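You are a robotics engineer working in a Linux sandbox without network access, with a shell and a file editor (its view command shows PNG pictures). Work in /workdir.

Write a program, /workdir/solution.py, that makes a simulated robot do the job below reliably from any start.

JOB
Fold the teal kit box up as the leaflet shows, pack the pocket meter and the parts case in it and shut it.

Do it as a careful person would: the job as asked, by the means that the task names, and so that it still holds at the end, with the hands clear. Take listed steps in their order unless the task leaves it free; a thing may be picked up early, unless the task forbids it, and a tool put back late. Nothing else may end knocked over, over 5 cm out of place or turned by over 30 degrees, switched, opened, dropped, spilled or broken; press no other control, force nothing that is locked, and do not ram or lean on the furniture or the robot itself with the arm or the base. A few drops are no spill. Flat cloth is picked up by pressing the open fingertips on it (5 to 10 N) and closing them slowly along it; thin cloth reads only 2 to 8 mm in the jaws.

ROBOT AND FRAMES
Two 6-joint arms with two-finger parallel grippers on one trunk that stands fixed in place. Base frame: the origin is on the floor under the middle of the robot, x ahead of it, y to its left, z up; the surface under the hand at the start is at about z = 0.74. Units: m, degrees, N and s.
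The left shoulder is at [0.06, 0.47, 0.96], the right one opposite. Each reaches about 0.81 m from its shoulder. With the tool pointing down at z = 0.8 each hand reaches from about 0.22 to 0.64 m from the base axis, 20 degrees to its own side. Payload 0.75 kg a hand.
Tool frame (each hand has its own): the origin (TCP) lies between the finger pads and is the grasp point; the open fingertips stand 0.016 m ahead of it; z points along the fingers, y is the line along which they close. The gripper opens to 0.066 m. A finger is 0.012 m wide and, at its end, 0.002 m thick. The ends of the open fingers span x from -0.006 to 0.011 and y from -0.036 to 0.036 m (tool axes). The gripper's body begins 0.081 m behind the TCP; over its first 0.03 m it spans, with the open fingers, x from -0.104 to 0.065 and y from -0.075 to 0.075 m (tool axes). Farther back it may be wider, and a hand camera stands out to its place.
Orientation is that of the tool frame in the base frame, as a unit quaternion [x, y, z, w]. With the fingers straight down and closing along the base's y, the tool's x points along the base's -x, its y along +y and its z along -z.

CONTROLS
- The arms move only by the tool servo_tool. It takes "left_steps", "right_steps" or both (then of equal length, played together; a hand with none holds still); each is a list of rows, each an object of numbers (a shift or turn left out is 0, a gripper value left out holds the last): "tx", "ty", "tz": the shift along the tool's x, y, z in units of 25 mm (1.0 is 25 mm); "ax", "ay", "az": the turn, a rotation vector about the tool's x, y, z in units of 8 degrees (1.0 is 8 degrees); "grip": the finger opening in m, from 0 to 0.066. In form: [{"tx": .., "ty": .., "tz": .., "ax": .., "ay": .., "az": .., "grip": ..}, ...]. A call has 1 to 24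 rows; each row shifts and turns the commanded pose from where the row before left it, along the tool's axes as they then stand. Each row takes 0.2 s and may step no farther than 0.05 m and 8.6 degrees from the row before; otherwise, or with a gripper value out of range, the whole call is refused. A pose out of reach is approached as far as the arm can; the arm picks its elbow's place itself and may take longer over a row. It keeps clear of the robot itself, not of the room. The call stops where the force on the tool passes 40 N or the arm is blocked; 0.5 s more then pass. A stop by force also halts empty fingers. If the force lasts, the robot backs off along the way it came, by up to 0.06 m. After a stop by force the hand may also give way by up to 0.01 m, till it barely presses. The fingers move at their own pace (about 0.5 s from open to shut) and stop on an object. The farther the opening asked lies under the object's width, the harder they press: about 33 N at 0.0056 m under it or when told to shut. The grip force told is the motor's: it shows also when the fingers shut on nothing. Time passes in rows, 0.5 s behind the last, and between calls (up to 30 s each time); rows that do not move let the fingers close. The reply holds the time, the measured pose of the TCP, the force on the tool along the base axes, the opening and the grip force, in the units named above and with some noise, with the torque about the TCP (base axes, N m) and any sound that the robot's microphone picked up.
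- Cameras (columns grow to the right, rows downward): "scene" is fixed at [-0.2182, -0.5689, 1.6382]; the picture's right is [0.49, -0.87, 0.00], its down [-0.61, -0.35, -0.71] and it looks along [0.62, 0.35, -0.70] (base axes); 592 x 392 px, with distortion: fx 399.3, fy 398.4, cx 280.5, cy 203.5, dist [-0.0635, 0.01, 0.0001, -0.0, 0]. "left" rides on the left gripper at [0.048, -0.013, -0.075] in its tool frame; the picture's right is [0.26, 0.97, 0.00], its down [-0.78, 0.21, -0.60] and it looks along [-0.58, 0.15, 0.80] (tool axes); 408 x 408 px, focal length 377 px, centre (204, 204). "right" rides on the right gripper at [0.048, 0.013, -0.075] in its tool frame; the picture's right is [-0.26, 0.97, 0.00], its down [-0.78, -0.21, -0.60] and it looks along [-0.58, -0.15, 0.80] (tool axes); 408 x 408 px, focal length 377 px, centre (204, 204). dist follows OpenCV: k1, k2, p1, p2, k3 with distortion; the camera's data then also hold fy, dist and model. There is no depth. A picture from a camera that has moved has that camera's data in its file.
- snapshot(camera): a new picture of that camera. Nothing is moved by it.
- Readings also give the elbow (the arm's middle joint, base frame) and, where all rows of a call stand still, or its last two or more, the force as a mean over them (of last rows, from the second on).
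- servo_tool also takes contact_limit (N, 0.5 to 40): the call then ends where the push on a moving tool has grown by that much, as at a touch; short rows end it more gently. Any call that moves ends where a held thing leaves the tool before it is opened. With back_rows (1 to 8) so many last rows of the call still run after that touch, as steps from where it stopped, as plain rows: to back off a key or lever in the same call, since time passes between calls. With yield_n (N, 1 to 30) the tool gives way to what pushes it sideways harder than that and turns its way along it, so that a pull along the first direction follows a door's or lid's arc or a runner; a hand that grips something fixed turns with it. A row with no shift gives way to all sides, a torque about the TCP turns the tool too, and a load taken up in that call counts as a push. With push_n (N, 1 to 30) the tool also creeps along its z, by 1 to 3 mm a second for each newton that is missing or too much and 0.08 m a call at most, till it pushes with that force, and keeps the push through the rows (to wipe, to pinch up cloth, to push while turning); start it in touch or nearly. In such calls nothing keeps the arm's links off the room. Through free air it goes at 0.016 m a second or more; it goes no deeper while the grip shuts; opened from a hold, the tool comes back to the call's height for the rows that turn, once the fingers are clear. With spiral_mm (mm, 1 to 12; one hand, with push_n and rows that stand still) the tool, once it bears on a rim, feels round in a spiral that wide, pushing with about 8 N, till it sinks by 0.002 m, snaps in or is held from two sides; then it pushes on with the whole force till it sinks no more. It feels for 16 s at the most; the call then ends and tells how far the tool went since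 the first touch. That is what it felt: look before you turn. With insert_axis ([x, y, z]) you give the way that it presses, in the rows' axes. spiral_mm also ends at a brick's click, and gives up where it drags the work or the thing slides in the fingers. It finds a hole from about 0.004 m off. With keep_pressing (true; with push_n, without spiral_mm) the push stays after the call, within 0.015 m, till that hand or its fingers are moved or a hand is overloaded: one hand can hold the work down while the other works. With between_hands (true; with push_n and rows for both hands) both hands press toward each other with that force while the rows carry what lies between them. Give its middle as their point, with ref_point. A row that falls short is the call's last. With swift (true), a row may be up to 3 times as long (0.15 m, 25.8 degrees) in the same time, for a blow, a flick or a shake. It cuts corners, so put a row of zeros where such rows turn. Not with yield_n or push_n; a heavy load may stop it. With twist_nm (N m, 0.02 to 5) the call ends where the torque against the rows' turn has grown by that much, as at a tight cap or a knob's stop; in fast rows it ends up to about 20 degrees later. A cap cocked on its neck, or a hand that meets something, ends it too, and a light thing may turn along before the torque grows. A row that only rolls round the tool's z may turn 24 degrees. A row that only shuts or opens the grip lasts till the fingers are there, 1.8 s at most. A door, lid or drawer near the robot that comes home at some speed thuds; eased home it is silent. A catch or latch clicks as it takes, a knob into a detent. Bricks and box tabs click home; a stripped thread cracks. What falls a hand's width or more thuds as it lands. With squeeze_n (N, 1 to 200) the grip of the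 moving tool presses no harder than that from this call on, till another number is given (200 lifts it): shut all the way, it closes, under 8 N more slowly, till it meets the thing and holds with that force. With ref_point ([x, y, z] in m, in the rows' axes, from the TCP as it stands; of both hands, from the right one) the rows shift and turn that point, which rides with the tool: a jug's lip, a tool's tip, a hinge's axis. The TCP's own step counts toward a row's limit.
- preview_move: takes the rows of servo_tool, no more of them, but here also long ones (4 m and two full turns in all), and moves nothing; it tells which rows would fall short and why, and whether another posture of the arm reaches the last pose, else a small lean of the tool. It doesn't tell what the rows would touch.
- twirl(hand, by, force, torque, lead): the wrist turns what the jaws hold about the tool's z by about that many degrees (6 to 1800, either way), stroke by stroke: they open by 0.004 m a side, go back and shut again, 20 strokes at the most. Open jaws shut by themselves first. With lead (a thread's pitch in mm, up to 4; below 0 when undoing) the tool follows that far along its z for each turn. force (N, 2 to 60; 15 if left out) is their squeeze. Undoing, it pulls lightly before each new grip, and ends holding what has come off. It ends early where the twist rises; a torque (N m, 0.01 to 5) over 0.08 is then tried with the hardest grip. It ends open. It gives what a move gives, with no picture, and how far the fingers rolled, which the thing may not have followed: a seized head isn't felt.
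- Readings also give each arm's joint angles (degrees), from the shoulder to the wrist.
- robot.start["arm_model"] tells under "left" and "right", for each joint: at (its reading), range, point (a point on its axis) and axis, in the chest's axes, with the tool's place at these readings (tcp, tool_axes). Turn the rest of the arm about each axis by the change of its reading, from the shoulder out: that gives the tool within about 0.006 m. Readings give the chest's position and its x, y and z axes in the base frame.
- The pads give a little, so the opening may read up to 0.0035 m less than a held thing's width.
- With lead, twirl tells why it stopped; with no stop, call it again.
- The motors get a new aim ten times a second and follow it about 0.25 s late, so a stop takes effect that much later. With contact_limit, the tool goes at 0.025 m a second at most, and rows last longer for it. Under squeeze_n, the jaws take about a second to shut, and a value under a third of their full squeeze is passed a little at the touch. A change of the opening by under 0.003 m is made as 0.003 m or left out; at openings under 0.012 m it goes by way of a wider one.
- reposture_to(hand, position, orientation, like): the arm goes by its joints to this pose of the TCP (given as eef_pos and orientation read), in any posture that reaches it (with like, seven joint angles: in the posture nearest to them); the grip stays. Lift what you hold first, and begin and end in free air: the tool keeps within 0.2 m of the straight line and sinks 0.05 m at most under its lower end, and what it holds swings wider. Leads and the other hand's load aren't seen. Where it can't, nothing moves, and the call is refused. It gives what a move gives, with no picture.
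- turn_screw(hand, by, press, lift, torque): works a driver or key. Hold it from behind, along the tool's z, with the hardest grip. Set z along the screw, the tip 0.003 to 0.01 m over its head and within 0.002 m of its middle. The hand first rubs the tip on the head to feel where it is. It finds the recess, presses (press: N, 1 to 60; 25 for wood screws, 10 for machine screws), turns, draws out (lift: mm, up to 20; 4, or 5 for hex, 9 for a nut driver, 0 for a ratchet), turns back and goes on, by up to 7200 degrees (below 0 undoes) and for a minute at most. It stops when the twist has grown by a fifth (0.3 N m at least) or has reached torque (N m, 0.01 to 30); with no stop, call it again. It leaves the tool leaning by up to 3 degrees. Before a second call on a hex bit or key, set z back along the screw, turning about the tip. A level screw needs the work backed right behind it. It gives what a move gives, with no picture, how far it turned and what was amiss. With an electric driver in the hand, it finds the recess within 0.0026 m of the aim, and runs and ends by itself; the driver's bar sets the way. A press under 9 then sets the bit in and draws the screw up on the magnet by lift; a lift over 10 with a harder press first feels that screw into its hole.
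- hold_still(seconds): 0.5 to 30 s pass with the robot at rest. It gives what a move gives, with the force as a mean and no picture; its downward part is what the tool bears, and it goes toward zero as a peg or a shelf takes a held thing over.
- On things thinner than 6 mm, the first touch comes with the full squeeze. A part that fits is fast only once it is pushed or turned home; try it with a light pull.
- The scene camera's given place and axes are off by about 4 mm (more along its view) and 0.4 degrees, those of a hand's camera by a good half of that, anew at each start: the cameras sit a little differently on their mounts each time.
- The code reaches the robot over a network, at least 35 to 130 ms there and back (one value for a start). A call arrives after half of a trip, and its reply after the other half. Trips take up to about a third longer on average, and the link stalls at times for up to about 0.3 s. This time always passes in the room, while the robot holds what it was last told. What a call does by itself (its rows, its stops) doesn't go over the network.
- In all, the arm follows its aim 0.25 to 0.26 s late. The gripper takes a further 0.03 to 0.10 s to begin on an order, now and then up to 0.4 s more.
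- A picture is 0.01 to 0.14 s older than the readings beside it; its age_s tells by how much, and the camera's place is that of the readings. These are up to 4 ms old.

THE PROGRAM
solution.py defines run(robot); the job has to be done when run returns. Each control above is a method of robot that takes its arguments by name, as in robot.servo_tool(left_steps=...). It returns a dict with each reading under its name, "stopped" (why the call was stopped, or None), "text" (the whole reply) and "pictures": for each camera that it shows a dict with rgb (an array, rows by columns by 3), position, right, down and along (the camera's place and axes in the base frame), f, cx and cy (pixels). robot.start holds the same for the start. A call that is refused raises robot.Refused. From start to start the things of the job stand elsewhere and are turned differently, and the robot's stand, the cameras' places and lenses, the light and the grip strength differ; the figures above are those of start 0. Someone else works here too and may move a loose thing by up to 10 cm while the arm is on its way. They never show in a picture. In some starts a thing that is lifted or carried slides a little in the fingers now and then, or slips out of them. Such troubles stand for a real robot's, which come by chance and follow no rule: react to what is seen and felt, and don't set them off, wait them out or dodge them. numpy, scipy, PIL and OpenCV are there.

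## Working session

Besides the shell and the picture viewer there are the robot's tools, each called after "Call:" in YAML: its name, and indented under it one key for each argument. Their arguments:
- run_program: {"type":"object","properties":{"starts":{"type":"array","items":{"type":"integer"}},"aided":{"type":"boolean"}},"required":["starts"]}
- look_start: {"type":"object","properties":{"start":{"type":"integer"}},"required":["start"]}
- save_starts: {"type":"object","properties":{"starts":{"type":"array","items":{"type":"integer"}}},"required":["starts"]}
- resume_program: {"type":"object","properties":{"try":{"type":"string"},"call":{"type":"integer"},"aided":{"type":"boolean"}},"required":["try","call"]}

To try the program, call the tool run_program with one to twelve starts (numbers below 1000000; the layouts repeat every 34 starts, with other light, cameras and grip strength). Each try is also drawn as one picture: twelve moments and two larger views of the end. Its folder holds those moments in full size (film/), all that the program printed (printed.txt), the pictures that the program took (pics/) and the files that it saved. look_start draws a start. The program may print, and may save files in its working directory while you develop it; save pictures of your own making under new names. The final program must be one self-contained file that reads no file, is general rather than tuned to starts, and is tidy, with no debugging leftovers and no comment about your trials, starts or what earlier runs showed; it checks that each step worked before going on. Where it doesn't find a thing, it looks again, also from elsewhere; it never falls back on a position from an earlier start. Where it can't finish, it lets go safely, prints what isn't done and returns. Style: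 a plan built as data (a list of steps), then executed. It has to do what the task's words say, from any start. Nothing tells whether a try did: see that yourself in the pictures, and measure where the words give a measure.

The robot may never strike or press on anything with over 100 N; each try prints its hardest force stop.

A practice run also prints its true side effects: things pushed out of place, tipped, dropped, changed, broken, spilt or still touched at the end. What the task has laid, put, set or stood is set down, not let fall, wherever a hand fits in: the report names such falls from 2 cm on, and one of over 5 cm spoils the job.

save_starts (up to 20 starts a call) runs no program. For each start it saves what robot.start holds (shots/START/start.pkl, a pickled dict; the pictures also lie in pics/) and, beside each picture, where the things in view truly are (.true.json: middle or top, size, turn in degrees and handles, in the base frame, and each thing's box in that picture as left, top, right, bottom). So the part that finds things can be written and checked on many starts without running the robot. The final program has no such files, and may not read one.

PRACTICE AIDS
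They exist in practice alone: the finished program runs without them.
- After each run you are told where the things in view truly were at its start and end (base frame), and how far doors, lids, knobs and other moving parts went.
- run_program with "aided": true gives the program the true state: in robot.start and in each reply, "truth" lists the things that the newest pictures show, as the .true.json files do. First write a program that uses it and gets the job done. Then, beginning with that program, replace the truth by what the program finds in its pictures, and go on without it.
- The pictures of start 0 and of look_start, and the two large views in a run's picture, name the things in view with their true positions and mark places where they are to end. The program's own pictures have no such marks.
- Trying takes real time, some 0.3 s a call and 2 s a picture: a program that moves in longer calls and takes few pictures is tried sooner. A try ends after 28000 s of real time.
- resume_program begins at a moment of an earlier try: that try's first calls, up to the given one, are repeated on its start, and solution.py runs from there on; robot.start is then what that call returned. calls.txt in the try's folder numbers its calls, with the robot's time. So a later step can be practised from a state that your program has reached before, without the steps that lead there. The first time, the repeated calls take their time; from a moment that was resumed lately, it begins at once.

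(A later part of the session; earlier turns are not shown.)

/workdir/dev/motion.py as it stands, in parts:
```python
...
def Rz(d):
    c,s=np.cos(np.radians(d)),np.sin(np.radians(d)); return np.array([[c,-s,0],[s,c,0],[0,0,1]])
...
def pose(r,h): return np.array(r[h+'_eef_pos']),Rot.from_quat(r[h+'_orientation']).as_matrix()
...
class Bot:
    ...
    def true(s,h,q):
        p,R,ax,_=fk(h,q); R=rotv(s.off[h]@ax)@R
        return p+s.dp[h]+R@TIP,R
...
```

Call:
resume_program:
  try: "052_start0"
  call: 295
  aided: true

```text
start 0: the program ran to its end; ended at 717 s after 33 calls; force stops 0; side effects: none; picture: runs/053_start0/film.png
truly, at the start (base frame, m): teal kit box middle [0.414, -0.004, 0.742], turned 169.0 degrees; pocket meter middle [0.435, 0.295, 0.748], turned 27.0 degrees; teal kit box inside top [0.413, -0.005, 0.743], turned 169.0 degrees; parts case middle [0.573, -0.283, 0.748], turned -154.0 degrees; teal kit box right front ear middle [0.326, 0.128, 0.742], turned to 0.0 degrees (shut 90.0, open 0.0); teal kit box wall top middle [0.44, 0.133, 0.742], turned to 0.0 degrees (shut 90.0, open 0.0); teal kit box inner wall middle [0.445, 0.16, 0.742], turned to 0.0 degrees (shut 90.0, open 0.0); teal kit box front wall middle [0.434, 0.106, 0.742], turned to 0.0 degrees (shut 90.0, open 0.0); teal kit box right side middle [0.304, 0.017, 0.742], turned to -0.0 degrees (shut 90.0, open 0.0); teal kit box left front ear middle [0.544, 0.086, 0.742], turned to 0.0 degrees (shut 90.0, open 0.0); teal kit box right back ear middle [0.284, -0.092, 0.742], turned to -0.0 degrees (shut 90.0, open 0.0); teal kit box left side middle [0.523, -0.025, 0.742], turned to -0.0 degrees (shut 90.0, open 0.0); parts holder middle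 [0.58, -0.86, 0.75], turned -90.0 degrees; teal kit box back wall middle [0.393, -0.113, 0.742], turned to -0.1 degrees (shut 90.0, open 0.0); orange pulley middle [0.351, 0.475, 0.762], turned 180.0 degrees; box leaflet middle [0.68, 0.042, 0.873], turned -101.0 degrees
truly, at the end (base frame, m): teal kit box wall top middle [0.372, 0.085, 0.791], turned to 88.4 degrees (shut 90.0, open 0.0); teal kit box front wall middle [0.372, 0.088, 0.766], turned to 89.4 degrees (shut 90.0, open 0.0); teal kit box inner wall middle [0.372, 0.081, 0.767], turned to 90.8 degrees (shut 90.0, open 0.0); teal kit box lid middle [0.375, -0.003, 0.787], turned to 92.1 degrees (shut 90.0, open 0.0); teal kit box left lid wing middle [0.458, 0.002, 0.768], turned to 88.4 degrees (shut 90.0, open 0.0); teal kit box right lid wing middle [0.293, -0.004, 0.768], turned to 87.9 degrees (shut 90.0, open 0.0); teal kit box left side middle [0.462, 0.005, 0.766], turned to 90.0 degrees (shut 90.0, open 0.0); teal kit box right side middle [0.289, -0.001, 0.766], turned to 89.5 degrees (shut 90.0, open 0.0); teal kit box back wall middle [0.378, -0.085, 0.766], turned to 90.2 degrees (shut 90.0, open 0.0); box leaflet middle [0.68, 0.042, 0.873], turned -101.0 degrees; orange pulley middle [0.351, 0.475, 0.762], turned 180.0 degrees; pulley rest middle [0.35, 0.475, 0.745], turned -90.0 degrees
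truly, parts that move: teal kit box right front ear turns from 90 (shut) to 0 (open) degrees: 0 at the start, 0 to 0 on the way, 0 at the end; teal kit box wall top turns from 90 (shut) to 0 (open) degrees: 0 at the start, 0 to 88.6 on the way, 88.4 at the end; teal kit box inner wall turns from 90 (shut) to 0 (open) degrees: 0 at the start, 0 to 90.8 on the way, 90.8 at the end; teal kit box front wall turns from 90 (shut) to 0 (open) degrees: 0 at the start, 0 to 89.5 on the way, 89.4 at the end; teal kit box right side turns from 90 (shut) to 0 (open) degrees: -0 at the start, -0 to 89.5 on the way, 89.5 at the end; teal kit box left front ear turns from 90 (shut) to 0 (open) degrees: 0 at the start, 0 to 0 on the way, 0 at the end; teal kit box right back ear turns from 90 (shut) to 0 (open) degrees: -0 at the start, -0 to 89.9 on the way, 89.8 at the end; teal kit box left side turns from 90 (shut) to 0 (open) degrees: -0 at the start, -0 to 90.1 on the way, 90 at the end
```

```bash
cd /workdir; ./o
```

```text
== /workdir/runs/053_start0
#301 hold l tip [-4.5 82.3 50.7] err [-4.5 3.6 -5.8] 1.3d F [5.8 -5.0 20.5] w0.0 | [0.375, -0.001] -178.0 0 bw=8 llw=88 ld=12 lf=82 rlw=87
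#303 under r tip [-1.3 -275.2 20.8] err [-1.3 -0.2 -1.2] 0.5d F [-10.7 -1.3 6.8] w0.0 | [0.375, -0.001] -178.0 0 bw=8 llw=88 ld=12 lf=82 rlw=87
#305 upright r tip [-1.5 -114.3 192.2] err [-1.5 1.1 -1.0] 0.7d F [-10.5 -8.3 0.3] w0.0 | [0.375, -0.001] -178.0 0 bw=55 llw=88 ld=36 lf=82 rlw=87
#305  l tip [-4.7 83.2 50.8] err [-4.7 4.5 -5.7] 1.5d F [0.0 0.3 8.6] w0.0 | [0.375, -0.001] -178.0 0 bw=55 llw=88 ld=36 lf=82 rlw=87
#307 back wall r tip [-3.1 -66.4 97.4] err [-3.1 2.3 -0.1] 0.6d F [-0.5 -1.7 4.9] w0.0 | [0.375, -0.001] -178.0 0 bw=82 llw=88 ld=37 lf=82 rlw=87
#307  l tip [-4.6 83.3 50.8] err [-4.6 4.7 -5.7] 1.6d F [-4.7 4.0 6.8] w0.0 | [0.375, -0.001] -178.0 0 bw=82 llw=88 ld=37 lf=82 rlw=87
#309 45 r tip [-3.2 -47.6 87.9] err [-3.2 1.5 -3.0] 0.8d F [-8.6 -11.2 6.0] w0.0 | [0.375, -0.001] -178.0 0 bw=90 llw=88 ld=42 lf=82 rlw=87
#309  l tip [-4.6 83.3 50.8] err [-4.6 4.7 -5.7] 1.7d F [-2.8 1.7 6.9] w0.0 | [0.375, -0.001] -178.0 0 bw=90 llw=88 ld=42 lf=82 rlw=87
#311 60 r tip [-2.2 -28.4 83.6] err [-2.2 -0.9 -4.8] 0.5d F [-9.7 -13.2 5.1] w0.0 | [0.375, -0.001] -178.0 0 bw=90 llw=88 ld=59 lf=82 rlw=87
#311  l tip [-4.6 83.6 50.8] err [-4.6 4.9 -5.7] 1.8d F [-2.1 0.5 7.2] w0.0 | [0.375, -0.001] -178.0 0 bw=90 llw=88 ld=59 lf=82 rlw=87
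#313 72 r tip [1.2 -7.3 80.4] err [1.2 -4.1 -2.0] 0.5d F [-12.6 -18.4 9.0] w0.0 | [0.375, 0.0] -178.0 0 bw=91 llw=88 ld=69 lf=92 rlw=87
#313  l tip [-4.1 83.1 50.6] err [-4.1 5.5 -5.9] 1.7d F [2.0 -0.7 10.8] w0.0 | [0.375, 0.0] -178.0 0 bw=91 llw=88 ld=69 lf=92 rlw=87
#315 82 r tip [-3.2 7.8 62.1] err [-2.2 -3.0 -7.4] 0.8d F [-9.0 -12.4 7.3] w0.0 | [0.376, 0.0] -178.0 0 bw=91 llw=88 ld=84 lf=95 rlw=88
#315  l tip [-4.8 83.7 50.6] err [-3.8 6.0 -5.9] 1.7d F [1.1 -0.6 10.4] w0.0 | [0.376, 0.0] -178.0 0 bw=91 llw=88 ld=84 lf=95 rlw=88
#318 left off r tip [-3.6 8.4 61.8] err [-2.6 -2.5 -7.7] 0.8d F [0.4 -0.4 -2.7] w0.0 | [0.376, 0.0] -178.0 0 bw=90 llw=88 ld=85 lf=94 rlw=88
#320 90 r tip [-3.0 28.6 49.6] err [-2.9 -2.0 -4.5] 0.6d F [-9.0 -10.4 10.7] w0.0 | [0.375, 0.002] -178.0 0 bw=90 llw=88 ld=92 lf=88 rlw=88
#320  l tip [1.4 117.6 99.5] err [1.5 0.6 -0.5] 0.3d F [-1.1 1.2 -3.5] w0.0 | [0.375, 0.002] -178.0 0 bw=90 llw=88 ld=92 lf=88 rlw=88
#325 free r tip [-1.0 32.0 153.9] err [-0.9 1.4 -0.2] 0.7d F [-0.9 -1.9 -9.0] w0.0 | [0.375, 0.002] -178.0 0 bw=90 llw=88 ld=92 lf=88 rlw=88
#328 free r tip [-0.6 33.5 159.5] err [-0.5 2.9 5.4] 0.6d F [4.7 4.4 -6.5] w0.0 | [0.375, 0.002] -178.0 0 bw=90 llw=88 ld=92 lf=88 rlw=88
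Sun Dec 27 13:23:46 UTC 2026
```

```bash
cd /workdir; ls runs/053_start0/pics; ./mont -c 3 -s 1 053_start0 'pics/*.png'
```

```text
346_scene.json
346_scene.png
347_scene.json
347_scene.png
356_scene.json
356_scene.png
358_scene.json
358_scene.png
360_scene.json
360_scene.png
362_scene.json
362_scene.png
364_scene.json
364_scene.png
366_scene.json
366_scene.png
367_left.json
367_left.png
369_scene.json
369_scene.png
371_scene.json
371_scene.png
372_left.json
372_left.png
376_scene.json
376_scene.png
378_scene.json
378_scene.png
379_left.json
379_left.png
15 (2040, 1776, 3)
```

View /workdir/view/a.png

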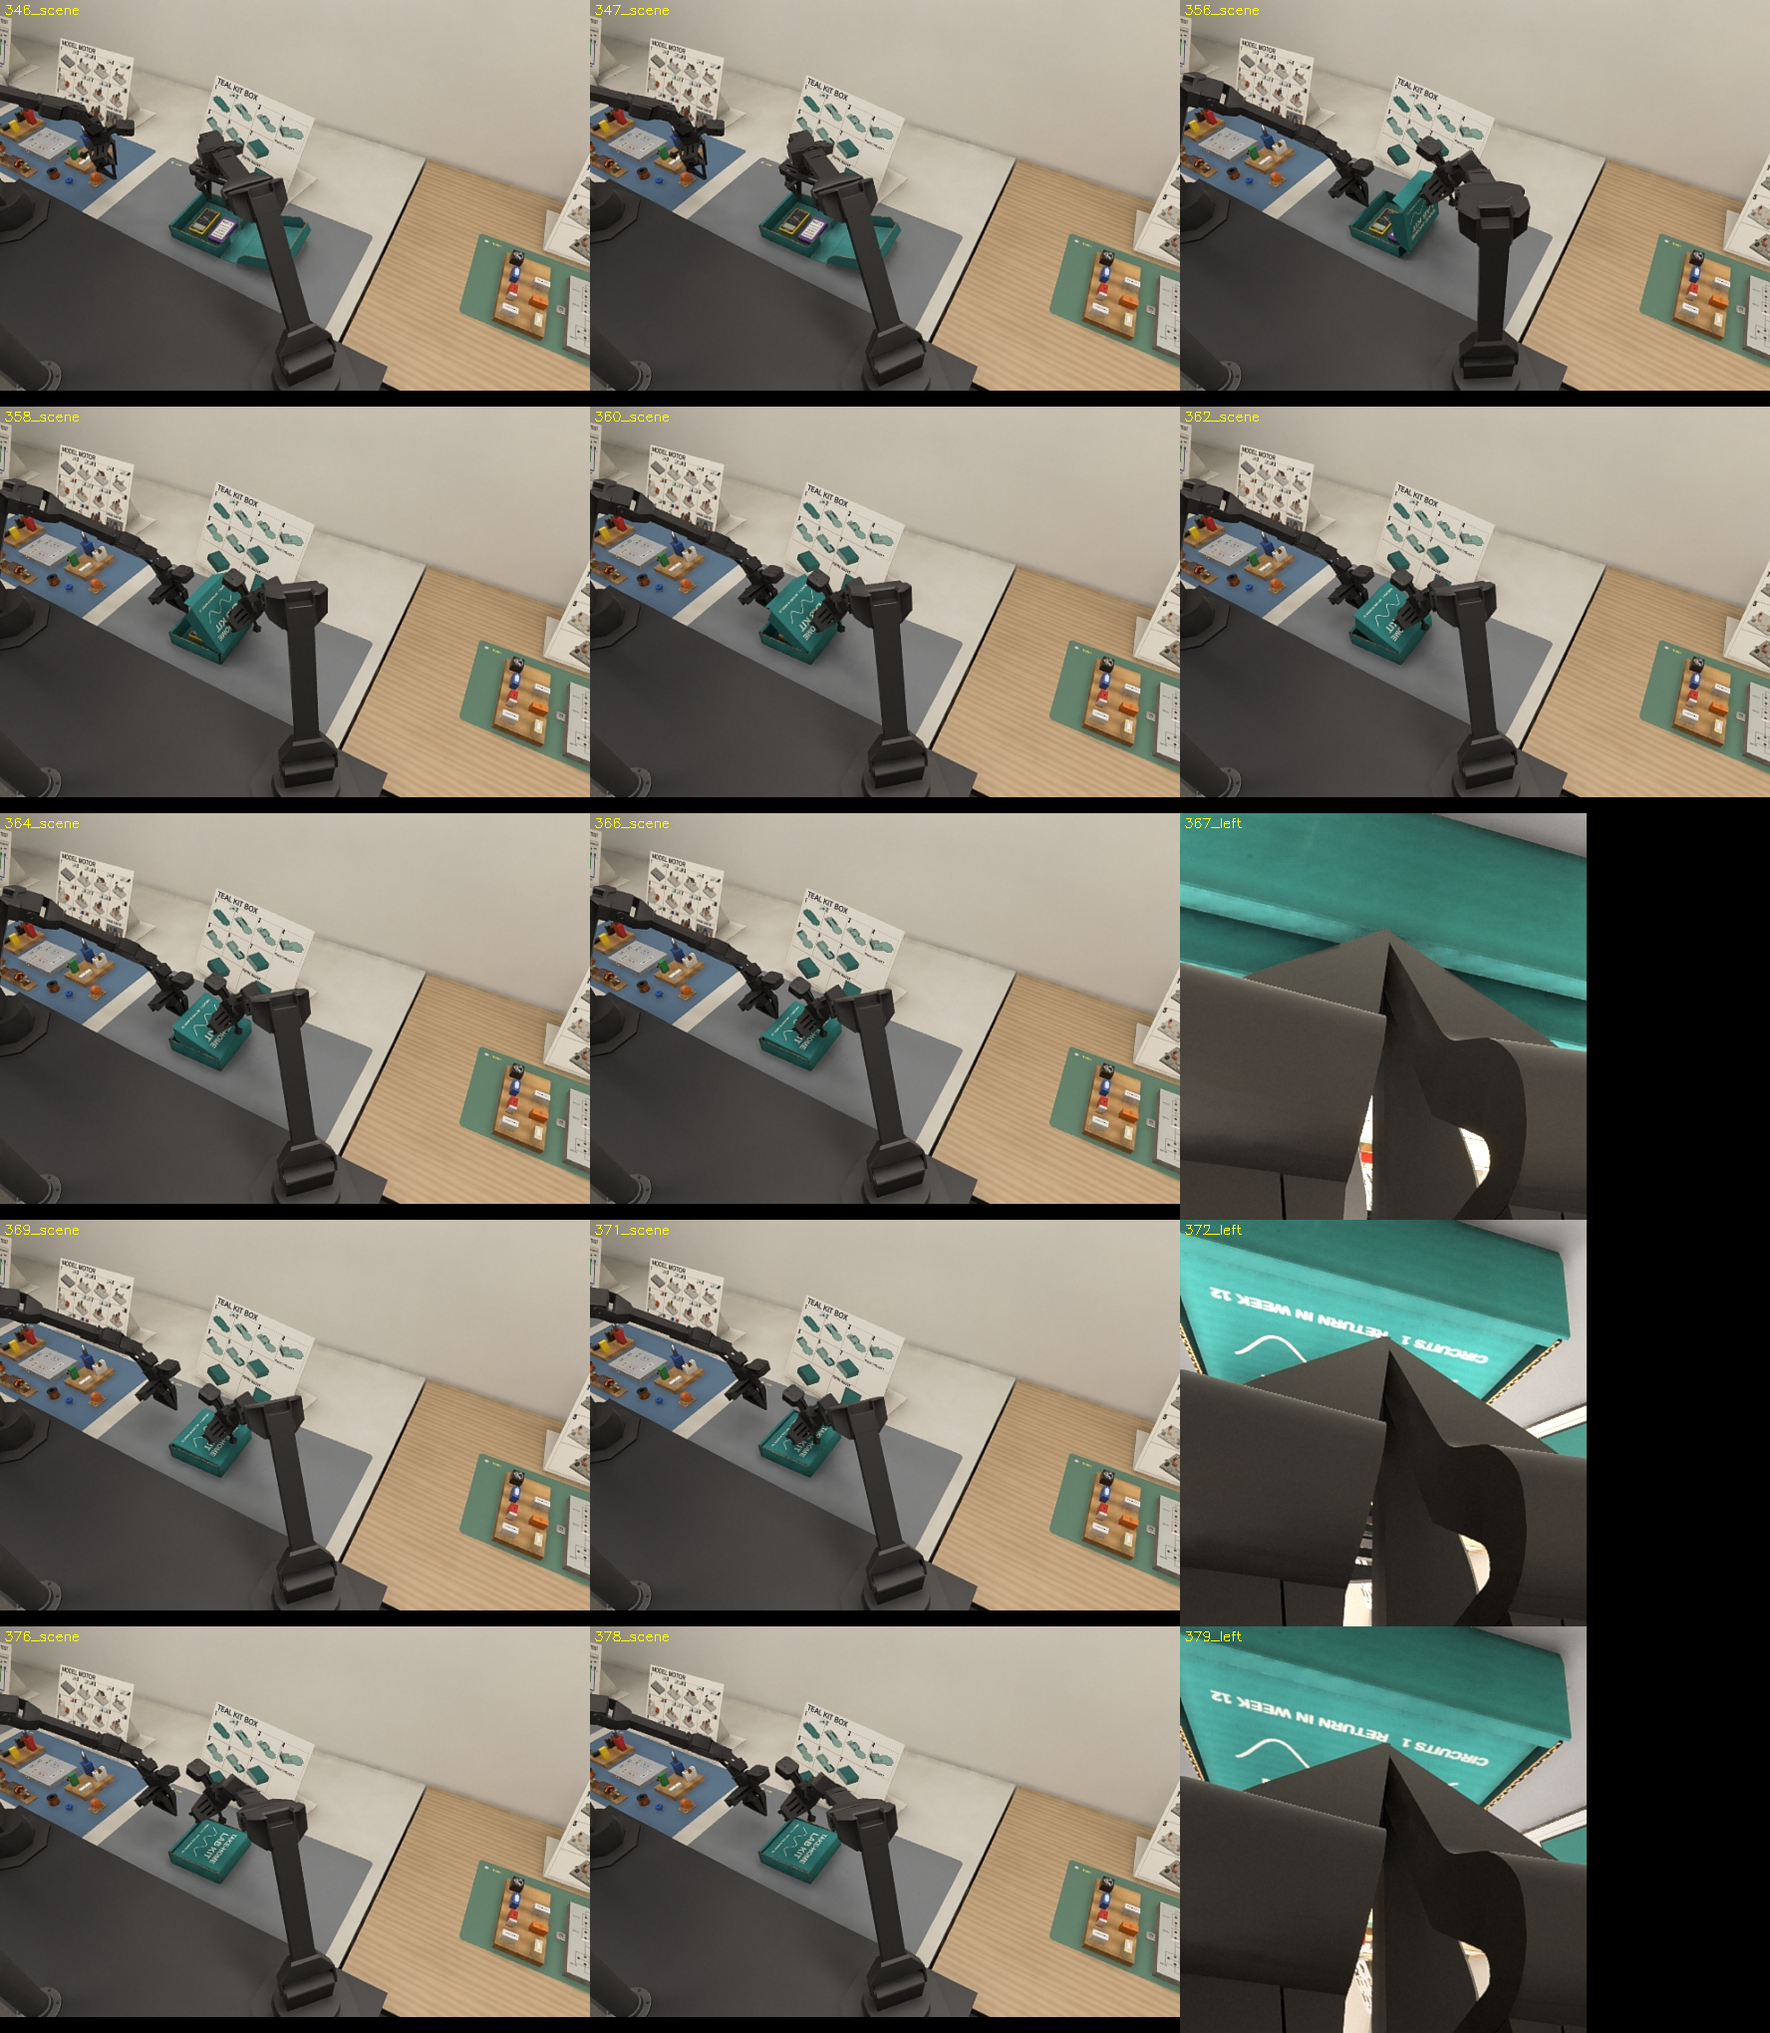

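```bash
cd /workdir; cat > /tmp/q.py <<'E'
import pickle,glob,json,numpy as np
for d in sorted(glob.glob('runs/00[456]*')):
    log=pickle.load(open(d+'/log.pkl','rb')); print(d,len(log),[(e['arg'][0]) for e in log if e['kind']=='snap'].__len__(), ''.join(e['arg'][0] for e in log if e['kind']=='snap'))
for k in range(20):
    T={}
    for cam in ('scene','left','right'):
        for t in json.load(open(f'shots/{k}/pics/000_{cam}.true.json'))['things']: T[t['name']]=t
    s=pickle.load(open(f'shots/{k}/start.pkl','rb')); p=s['pictures']
    b=T['teal kit box']; l=T.get('box leaflet',{}); m=T.get('pocket meter',{}); c=T.get('parts case',{})
    print(k,b['centre'],(b['yaw']%360)-180,'leaf',l.get('centre'),l.get('yaw'),l.get('size'),'m',m.get('centre'),m.get('yaw'),'c',c.get('centre'),c.get('yaw'),c.get('tilt'),'f',round(p['left']['f']),round(p['right']['f']),p['left']['rgb'].shape[:2],p['scene']['rgb'].shape[:2],np.round(p['scene']['position'],2))
print(p['left'].keys(),p['scene'].keys(),s.keys())
print(m,c)
E
python3 /tmp/q.py; cat dev/an7.py dev/an6.py | head -60
```

```text
runs/004_start0 67 23 llllllllrrrrrrrrlrlrlrl
runs/005_start0 114 24 rrllrrllrrllrrllrrllrrll
runs/005_start12 113 24 rrllrrllrrllrrllrrllrrll
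runs/005_start7 114 24 rrllrrllrrllrrllrrllrrll
runs/006_start0 120 14 rlrlrlrlrlrlrl
runs/006_start12 120 14 rlrlrlrlrlrlrl
0 [0.414, -0.004, 0.742] -11.0 leaf [0.68, 0.042, 0.873] -101.0 [0.42, 0.193, 0.265] m [0.435, 0.295, 0.748] 27.0 c [0.573, -0.283, 0.748] -154.0 0 f 377 377 (408, 408) (392, 592) [-0.22 -0.57  1.64]
1 [0.402, -0.082, 0.742] 19.0 leaf None None None m [0.478, 0.291, 0.748] -125.0 c [0.403, -0.377, 0.751] -113.0 0 f 377 377 (408, 408) (392, 592) [0.18 0.7  1.36]
2 [0.425, -0.064, 0.741] -23.0 leaf None None None m [0.312, 0.273, 0.748] 66.0 c [0.357, -0.4, 0.751] -47.0 6 f 377 377 (408, 408) (392, 592) [-0.49 -0.8   2.14]
3 [0.354, 0.154, 0.741] 12.0 leaf [0.658, 0.028, 0.873] -101.0 [0.42, 0.193, 0.265] m [0.407, 0.42, 0.748] 84.0 c None None None f 377 377 (408, 408) (392, 592) [-0.13 -0.49  1.88]
4 [0.385, 0.005, 0.742] -27.0 leaf None None None m [0.394, 0.318, 0.748] 79.0 c [0.532, -0.318, 0.748] 147.0 0 f 377 377 (408, 408) (392, 592) [0.32 0.63 1.59]
5 [0.342, -0.006, 0.741] -17.0 leaf None None None m [0.462, 0.326, 0.748] 92.0 c [0.43, -0.354, 0.748] 90.0 0 f 377 377 (408, 408) (392, 592) [0.16 0.53 1.59]
6 [0.382, -0.028, 0.741] 11.0 leaf None None None m [0.553, 0.288, 0.748] -118.0 c [0.375, -0.41, 0.75] -45.0 2 f 377 377 (408, 408) (392, 592) [ 0.05 -0.78  1.35]
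7 [0.389, 0.043, 0.741] 20.0 leaf None None None m [0.345, 0.347, 0.748] 38.0 c [0.527, -0.348, 0.748] 2.0 0 f 377 377 (408, 408) (392, 592) [0.2  1.06 1.6 ]
8 [0.393, 0.009, 0.741] 25.0 leaf None None None m [0.495, 0.344, 0.748] 0.0 c [0.341, -0.35, 0.748] -139.0 0 f 377 377 (408, 408) (392, 592) [ 0.02 -0.99  1.63]
9 [0.324, 0.048, 0.741] -27.0 leaf [0.669, -0.015, 0.873] -86.0 [0.42, 0.193, 0.265] m [0.481, 0.353, 0.748] 127.0 c [0.442, -0.279, 0.748] 36.0 0 f 377 377 (408, 408) (392, 592) [-0.52 -1.56  2.05]
10 [0.385, 0.093, 0.741] -29.0 leaf None None None m [0.499, 0.487, 0.748] 151.0 c [0.465, -0.24, 0.748] 11.0 0 f 377 377 (408, 408) (392, 592) [0.32 0.78 1.53]
11 [0.493, -0.027, 0.741] -4.0 leaf None None None m [0.468, 0.383, 0.748] 124.0 c [0.47, -0.376, 0.751] 154.0 3 f 377 377 (408, 408) (392, 592) [0.12 0.7  1.45]
12 [0.454, 0.021, 0.741] 10.0 leaf None None None m [0.392, 0.313, 0.748] 97.0 c [0.502, -0.398, 0.748] -163.0 0 f 377 377 (408, 408) (392, 592) [ 0.34 -1.05  1.69]
13 [0.476, 0.069, 0.741] -4.0 leaf None None None m [0.58, 0.393, 0.748] -68.0 c [0.472, -0.355, 0.748] -158.0 0 f 377 377 (408, 408) (392, 592) [ 0.07 -1.02  1.52]
14 [0.425, -0.041, 0.741] -24.0 leaf None None None m [0.352, 0.311, 0.748] -23.0 c [0.332, -0.399, 0.75] -150.0 2 f 377 377 (408, 408) (392, 592) [ 0.05 -0.81  1.38]
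15 [0.398, 0.018, 0.741] -24.0 leaf None None None m [0.366, 0.356, 0.748] 156.0 c [0.478, -0.325, 0.748] -111.0 0 f 377 377 (408, 408) (392, 592) [-0.18 -1.2   1.87]
16 [0.446, 0.045, 0.741] 5.0 leaf None None None m [0.487, 0.415, 0.748] -166.0 c [0.311, -0.306, 0.748] -79.0 0 f 377 377 (408, 408) (392, 592) [0.04 0.77 1.37]
17 [0.337, 0.001, 0.742] -24.0 leaf None None None m [0.505, 0.225, 0.748] 29.0 c [0.565, -0.462, 0.748] 98.0 0 f 377 377 (408, 408) (392, 592) [ 0.11 -0.8   1.52]
18 [0.413, 0.149, 0.741] -24.0 leaf None None None m [0.513, 0.402, 0.748] 39.0 c [0.524, -0.239, 0.748] -85.0 0 f 377 377 (408, 408) (392, 592) [ 0.11 -0.79  1.73]
19 [0.424, 0.063, 0.741] 19.0 leaf None None None m [0.434, 0.439, 0.748] 137.0 c [0.476, -0.319, 0.748] -73.0 0 f 377 377 (408, 408) (392, 592) [-0.01  1.4   1.81]
dict_keys(['position', 'right', 'down', 'along', 'f', 'cx', 'cy', 'age_s', 'rgb']) dict_keys(['position', 'right', 'down', 'along', 'f', 'cx', 'cy', 'fy', 'dist', 'model', 'age_s', 'rgb']) dict_keys(['stopped', 'text', 't', 'left_eef_pos', 'left_orientation', 'left_contact_force', 'left_torque', 'left_gripper_width', 'left_grip_force', 'left_joint angles', 'left_elbow', 'right_eef_pos', 'right_orientation', 'right_contact_force', 'right_torque', 'right_gripper_width', 'right_grip_force', 'right_joint angles', 'right_elbow', 'chest position', 'chest axes', 'pictures', 'arm_model'])
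{'name': 'pocket meter', 'centre': [0.434, 0.439, 0.748], 'size': [0.052, 0.098, 0.017], 'yaw': 137.0, 'tilt': 0, 'foot_top_z': [0.74, 0.757]} {'name': 'parts case', 'centre': [0.476, -0.319, 0.748], 'size': [0.051, 0.093, 0.017], 'yaw': -73.0, 'tilt': 0, 'foot_top_z': [0.74, 0.757], 'box': [0, 142, 53, 187]}
exec(open('/workdir/dev/motion.py').read())
def pr(cam,P):
    Q=(np.array(P,float)-cam['position'])@np.array([cam['right'],cam['down'],cam['along']]).T
    x=Q[:,:2]/Q[:,2:]; r2=(x**2).sum(1)[:,None]; k=cam['dist']; x=x*(1+k[0]*r2+k[1]*r2**2)
    return x*[cam['f'],cam['fy']]+[cam['cx'],cam['cy']]
outs=[]
for s in (2,4,7,9):
    cam=pickle.load(open(f'shots/{s}/start.pkl','rb'))['pictures']['scene']
    im=cv2.resize((255*(cam['rgb'][...,::-1]/255)**0.7).astype('u1'),None,fx=1.5,fy=1.5)
    for (x,z,col) in ((0.2,0.833,(0,0,255)),(0.25,0.74,(0,255,0))):
        for u in pr(cam,[[x,y,z] for y in np.arange(-0.6,0.61,0.05)]): cv2.circle(im,tuple((u*1.5).astype(int).tolist()),2,col,-1)
    outs.append(im)
cv2.imwrite('view/a.png',np.vstack([np.hstack(outs[:2]),np.hstack(outs[2:])]))
exec(open('/workdir/dev/fit0.py').read().split("if __name__")[0])
log=pickle.load(open('runs/004_start0/log.pkl','rb'))
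ents=[e for e in log if e['kind']=='snap']
outs=[]
def plane(e,hand,val,kind,gam=1):
    cam=e['r']['pictures'][e['arg']];p,R=pose(e['read'],hand)
    a,z=np.meshgrid(np.arange(-0.05,0.05,0.00025),np.arange(-0.09,0.03,0.00025)) if hand==e['arg'] else np.meshgrid(np.arange(-0.12,0.09,0.0005),np.arange(-0.21,0.03,0.0005))
    P=np.stack([a,a*0+val,z] if kind=='y' else [a*0+val,a,z],-1)@R.T+p
    uv,_=proj(cam,np.array(cam['position']),camR(cam),P.reshape(-1,3));uv=uv.reshape(*a.shape,2).astype('f4')
    o=cv2.remap(cam['rgb'][...,::-1],uv[...,0],uv[...,1],cv2.INTER_CUBIC); o=(255*(o/255)**0.55).astype('u1')
    s=4 if hand==e['arg'] else 2
    for x in range(0,o.shape[1],10*s): o[::4,x]=(0,0,255)
    for y in range(0,o.shape[0],10*s): o[y,::4]=(0,0,255)
    cv2.circle(o,(int(np.argmin(abs(a[0]))),int(np.argmin(abs(z[:,0])))),4,(255,0,0),-1)
    return o
outs=[plane(ents[0],'left',0.033,'y'),plane(ents[0],'left',-0.033,'y'),plane(ents[8],'right',-0.033,'y'),plane(ents[8],'right',0.033,'y')]
o2=[plane(ents[15],'left',0,'x'),plane(ents[17],'left',0,'x'),plane(ents[19],'left',0,'y'),plane(ents[21],'left',0,'y')]
A=np.hstack(outs);B=np.hstack(o2);A=np.pad(A,((0,0),(0,B.shape[1]-A.shape[1]),(0,0)))
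cv2.imwrite('view/a.png',np.vstack([A,B]))
```

```bash
cd /workdir; python3 - <<'E'
import cv2,numpy as np
ims=[cv2.resize(cv2.imread(f'shots/{k}/pics/000_{h}.png'),None,fx=0.5,fy=0.5,interpolation=cv2.INTER_AREA) for k in range(20) for h in ('left','right')]
cv2.imwrite('view/a.png',np.vstack([np.hstack(ims[i:i+8]) for i in range(0,40,8)]))
E
```

```text
(no output)
```

View /workdir/view/a.png

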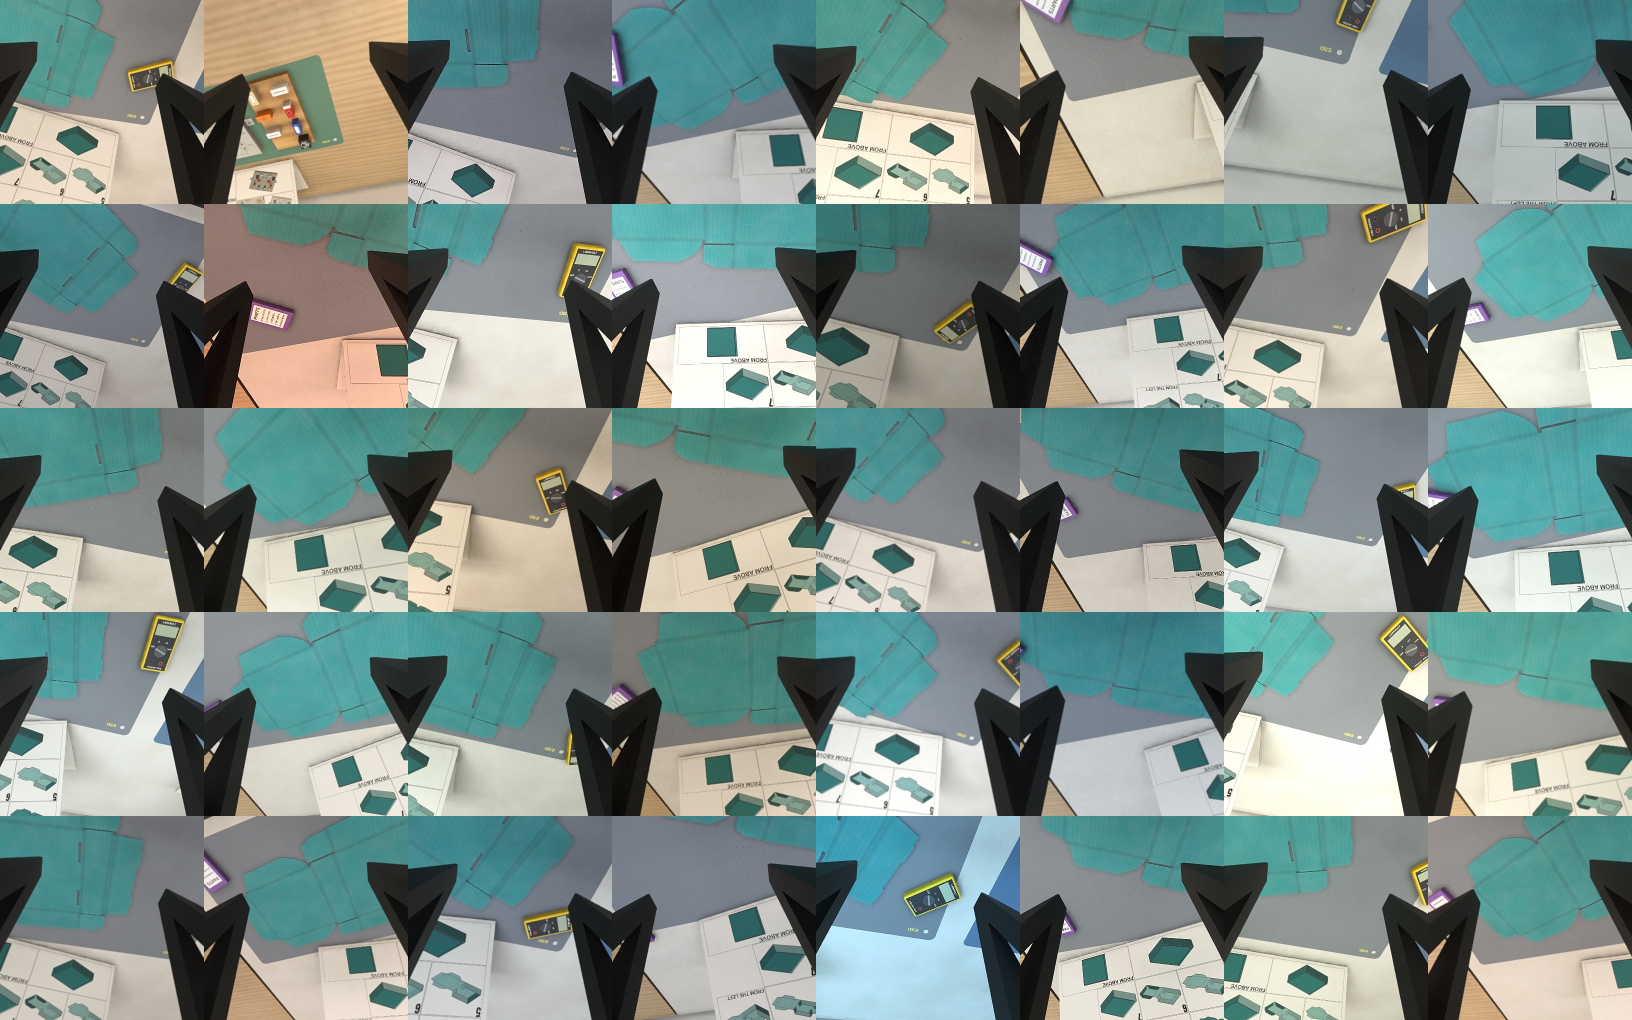

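```bash
cd /workdir; cat > /tmp/q.py <<'E'
import pickle,glob,json,numpy as np,cv2
exec(open('dev/motion.py').read().split('class Bot')[0])
for k in range(20):
    s=pickle.load(open(f'shots/{k}/start.pkl','rb')); out=''
    T={}
    for cam in ('scene','left','right'):
        for t in json.load(open(f'shots/{k}/pics/000_{cam}.true.json'))['things']: T[t['name']]=t
    b=T['teal kit box']; c=np.array(b['centre']); B=Rz(b['yaw']-180)
    for h in ('left','right','scene'):
        p=s['pictures'][h]; im=p['rgb'].astype('f4'); V=im.mean(2)
        if h!='scene':
            m=np.zeros(V.shape,bool); m[230:330,5:30]=h=='right'; m[230:330,-30:-5]=h=='left'; m[110:150,5:30]|=h=='left'; m[110:150,-30:-5]|=h=='right'
            m&=V<70; f=im[m].mean(0); tp,R=pose(s,h)
            if k<3: print(h,(np.array(p['position'])-tp)@R,np.array(p['along'])@R,np.array(p['right'])@R)
        else: f=np.exp(np.median(np.log(im.reshape(-1,3)+1),0)); g=np.median(np.log(im+1)-np.log(im[...,1:2]+1),(0,1)); f=np.exp(g)*f[1]
        w=im/f*f.mean(); t=(w[...,1]-w[...,0])/(w[...,1]+w[...,0]+10); u=(w[...,2]-w[...,1])/(w[...,1]+w[...,2]+10)
        te=t>0.22; ne=(t<0.15)&(V>70)
        out+=' | %s ref %3.0f %.2f %.2f teal %.2f %5.2f neut %5.2f %5.2f'%(h[0],f[1],f[0]/f[1],f[2]/f[1],np.median(t[te]) if te.any() else 0,np.median(u[te]) if te.any() else 0,np.median(t[ne]),np.median(u[ne]))
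    print('%2d'%k,out)
E
python3 /tmp/q.py
```

```text
left [ 0.0478 -0.0129 -0.0757] [-0.5773  0.1542  0.8018] [ 0.2556  0.9668 -0.0019]
right [ 0.047   0.0125 -0.0746] [-0.5762 -0.1526  0.8029] [-0.2577  0.9663 -0.0013]
 0  | l ref  27 1.07 0.89 teal 0.31  0.02 neut -0.00  0.01 | r ref  27 1.15 0.80 teal 0.23  0.32 neut -0.03 -0.03 | s ref 144 1.05 0.92 teal 0.31  0.02 neut -0.00 -0.00
left [ 0.0476 -0.0128 -0.0755] [-0.5762  0.1535  0.8027] [ 0.2559  0.9667 -0.0012]
right [ 0.0475  0.0137 -0.074 ] [-0.5767 -0.1528  0.8025] [-0.2563  0.9666  0.    ]
 1  | l ref  24 1.00 1.01 teal 0.32  0.01 neut  0.01  0.03 | r ref  26 0.94 1.01 teal 0.30  0.01 neut -0.03 -0.01 | s ref 120 1.05 0.97 teal 0.32  0.02 neut -0.00 -0.00
left [ 0.0479 -0.0126 -0.0756] [-0.5754  0.1539  0.8033] [ 0.2576  0.9663 -0.0006]
right [ 0.0481  0.0119 -0.0746] [-0.5758 -0.1524  0.8032] [-0.255   0.9669  0.0006]
 2  | l ref  34 1.05 0.87 teal 0.30  0.03 neut  0.01  0.02 | r ref  26 1.08 0.85 teal 0.33  0.05 neut  0.02  0.04 | s ref 141 1.07 0.89 teal 0.31  0.02 neut -0.00 -0.00
 3  | l ref  27 0.95 0.97 teal 0.30  0.02 neut -0.01 -0.00 | r ref  23 0.92 0.99 teal 0.32  0.03 neut -0.02  0.00 | s ref 118 1.02 0.96 teal 0.32  0.02 neut -0.00 -0.00
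 4  | l ref  20 0.96 1.01 teal 0.30  0.00 neut -0.03 -0.01 | r ref  22 1.39 0.77 teal 0.34  0.07 neut  0.06  0.08 | s ref 149 1.01 0.97 teal 0.32  0.02 neut -0.00 -0.00
 5  | l ref  35 0.99 0.96 teal 0.30  0.02 neut -0.01 -0.00 | r ref  35 1.02 0.94 teal 0.32  0.03 neut  0.01  0.02 | s ref 139 1.04 0.94 teal 0.31  0.02 neut -0.00 -0.00
 6  | l ref  19 0.94 0.92 teal 0.29  0.02 neut -0.02  0.03 | r ref  24 0.99 0.96 teal 0.32  0.03 neut -0.00  0.01 | s ref 141 1.05 0.94 teal 0.32  0.02 neut -0.00 -0.00
 7  | l ref  33 1.03 0.92 teal 0.31  0.02 neut -0.00  0.00 | r ref  34 0.97 0.93 teal 0.31  0.03 neut -0.01  0.01 | s ref 131 1.11 0.88 teal 0.31  0.02 neut  0.00 -0.00
 8  | l ref  27 0.98 0.92 teal 0.30  0.02 neut -0.01  0.01 | r ref  32 0.95 0.90 teal 0.29  0.03 neut -0.03  0.01 | s ref 158 1.06 0.89 teal 0.31  0.02 neut -0.00 -0.00
 9  | l ref  23 1.08 0.83 teal 0.31  0.03 neut -0.00  0.02 | r ref  21 1.10 0.83 teal 0.33  0.04 neut  0.03  0.05 | s ref 138 1.00 0.91 teal 0.31  0.02 neut  0.00  0.00
10  | l ref  27 1.02 0.98 teal 0.31  0.01 neut  0.01  0.02 | r ref  22 1.04 0.94 teal 0.33  0.02 neut  0.01  0.01 | s ref 121 1.05 0.94 teal 0.32  0.02 neut -0.00 -0.00
11  | l ref  33 0.93 0.99 teal 0.29  0.01 neut -0.01  0.02 | r ref  36 0.90 0.97 teal 0.29  0.02 neut -0.04  0.00 | s ref 165 0.97 1.00 teal 0.31  0.01 neut -0.00  0.00
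12  | l ref  34 0.93 0.99 teal 0.30  0.01 neut -0.03 -0.01 | r ref  34 0.96 0.93 teal 0.30  0.03 neut -0.03  0.01 | s ref 149 1.02 0.95 teal 0.32  0.02 neut -0.00 -0.00
13  | l ref  29 0.91 0.94 teal 0.29  0.02 neut -0.04 -0.00 | r ref  24 1.05 0.85 teal 0.31  0.04 neut -0.01  0.03 | s ref 150 1.07 0.89 teal 0.32  0.02 neut -0.00 -0.00
14  | l ref  27 0.94 1.02 teal 0.30  0.00 neut -0.02 -0.02 | r ref  23 0.93 1.04 teal 0.31  0.01 neut -0.02 -0.01 | s ref 154 0.96 1.02 teal 0.32  0.02 neut -0.00 -0.01
15  | l ref  38 1.00 0.91 teal 0.30  0.02 neut -0.00  0.03 | r ref  33 1.00 0.88 teal 0.30  0.03 neut  0.00  0.03 | s ref 165 1.05 0.91 teal 0.31  0.02 neut -0.00 -0.00
16  | l ref  24 1.00 0.95 teal 0.31  0.02 neut  0.01  0.00 | r ref  25 1.04 0.92 teal 0.31  0.03 neut -0.01  0.01 | s ref 123 1.07 0.97 teal 0.31  0.01 neut  0.00 -0.01
17  | l ref  23 0.85 1.06 teal 0.26 -0.00 neut -0.07 -0.03 | r ref  23 0.93 0.99 teal 0.29  0.02 neut -0.01  0.00 | s ref 132 1.05 0.98 teal 0.32  0.02 neut -0.00 -0.00
18  | l ref  32 0.69 1.15 teal 0.27 -0.01 neut -0.07 -0.03 | r ref  26 0.98 0.93 teal 0.31  0.03 neut  0.00  0.04 | s ref 147 0.99 0.96 teal 0.32  0.02 neut -0.00 -0.00
19  | l ref  33 0.95 0.92 teal 0.30  0.02 neut -0.01  0.03 | r ref  31 1.05 0.89 teal 0.31  0.03 neut -0.01  0.02 | s ref 148 1.07 0.93 teal 0.31  0.02 neut -0.00 -0.00
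```

```bash
cd /workdir; cat > /tmp/q.py <<'E'
import pickle,glob,json,numpy as np,cv2
exec(open('dev/motion.py').read().split('class Bot')[0])
tiles=[]
for side in (1,-1):
  for h in ('left','right'):
    acc=[]
    for k in range(20):
        s=pickle.load(open(f'shots/{k}/start.pkl','rb')); p=s['pictures'][h]; tp,R=pose(s,h); m=(1 if h=='right' else -1)*side
        a,z=np.meshgrid(np.arange(-0.02,0.025,0.0001),np.arange(-0.03,0.025,0.0001))
        P=np.stack([a,a*0+m*s[h+'_gripper_width']/2,z],-1)@R.T+tp-p['position']
        Q=P@np.array([p['right'],p['down'],p['along']]).T
        u=Q[...,0]/Q[...,2]*p['f']+p['cx']-.5; v=Q[...,1]/Q[...,2]*p['f']+p['cy']-.5
        o=cv2.remap(p['rgb'].max(2),u.astype('f4'),v.astype('f4'),cv2.INTER_LINEAR,borderValue=128)
        acc.append(o>62)
    o=cv2.cvtColor((np.mean(acc,0)*255).astype('u1'),cv2.COLOR_GRAY2BGR)
    for x in range(0,450,50): o[::4,x]=(0,0,255)
    for y in range(0,550,50): o[y,::4]=(0,0,255)
    cv2.circle(o,(200,300),4,(255,0,0),-1); tiles.append(o)
cv2.imwrite('view/a.png',np.hstack(tiles))
E
python3 /tmp/q.py
```

```text
(no output)
```

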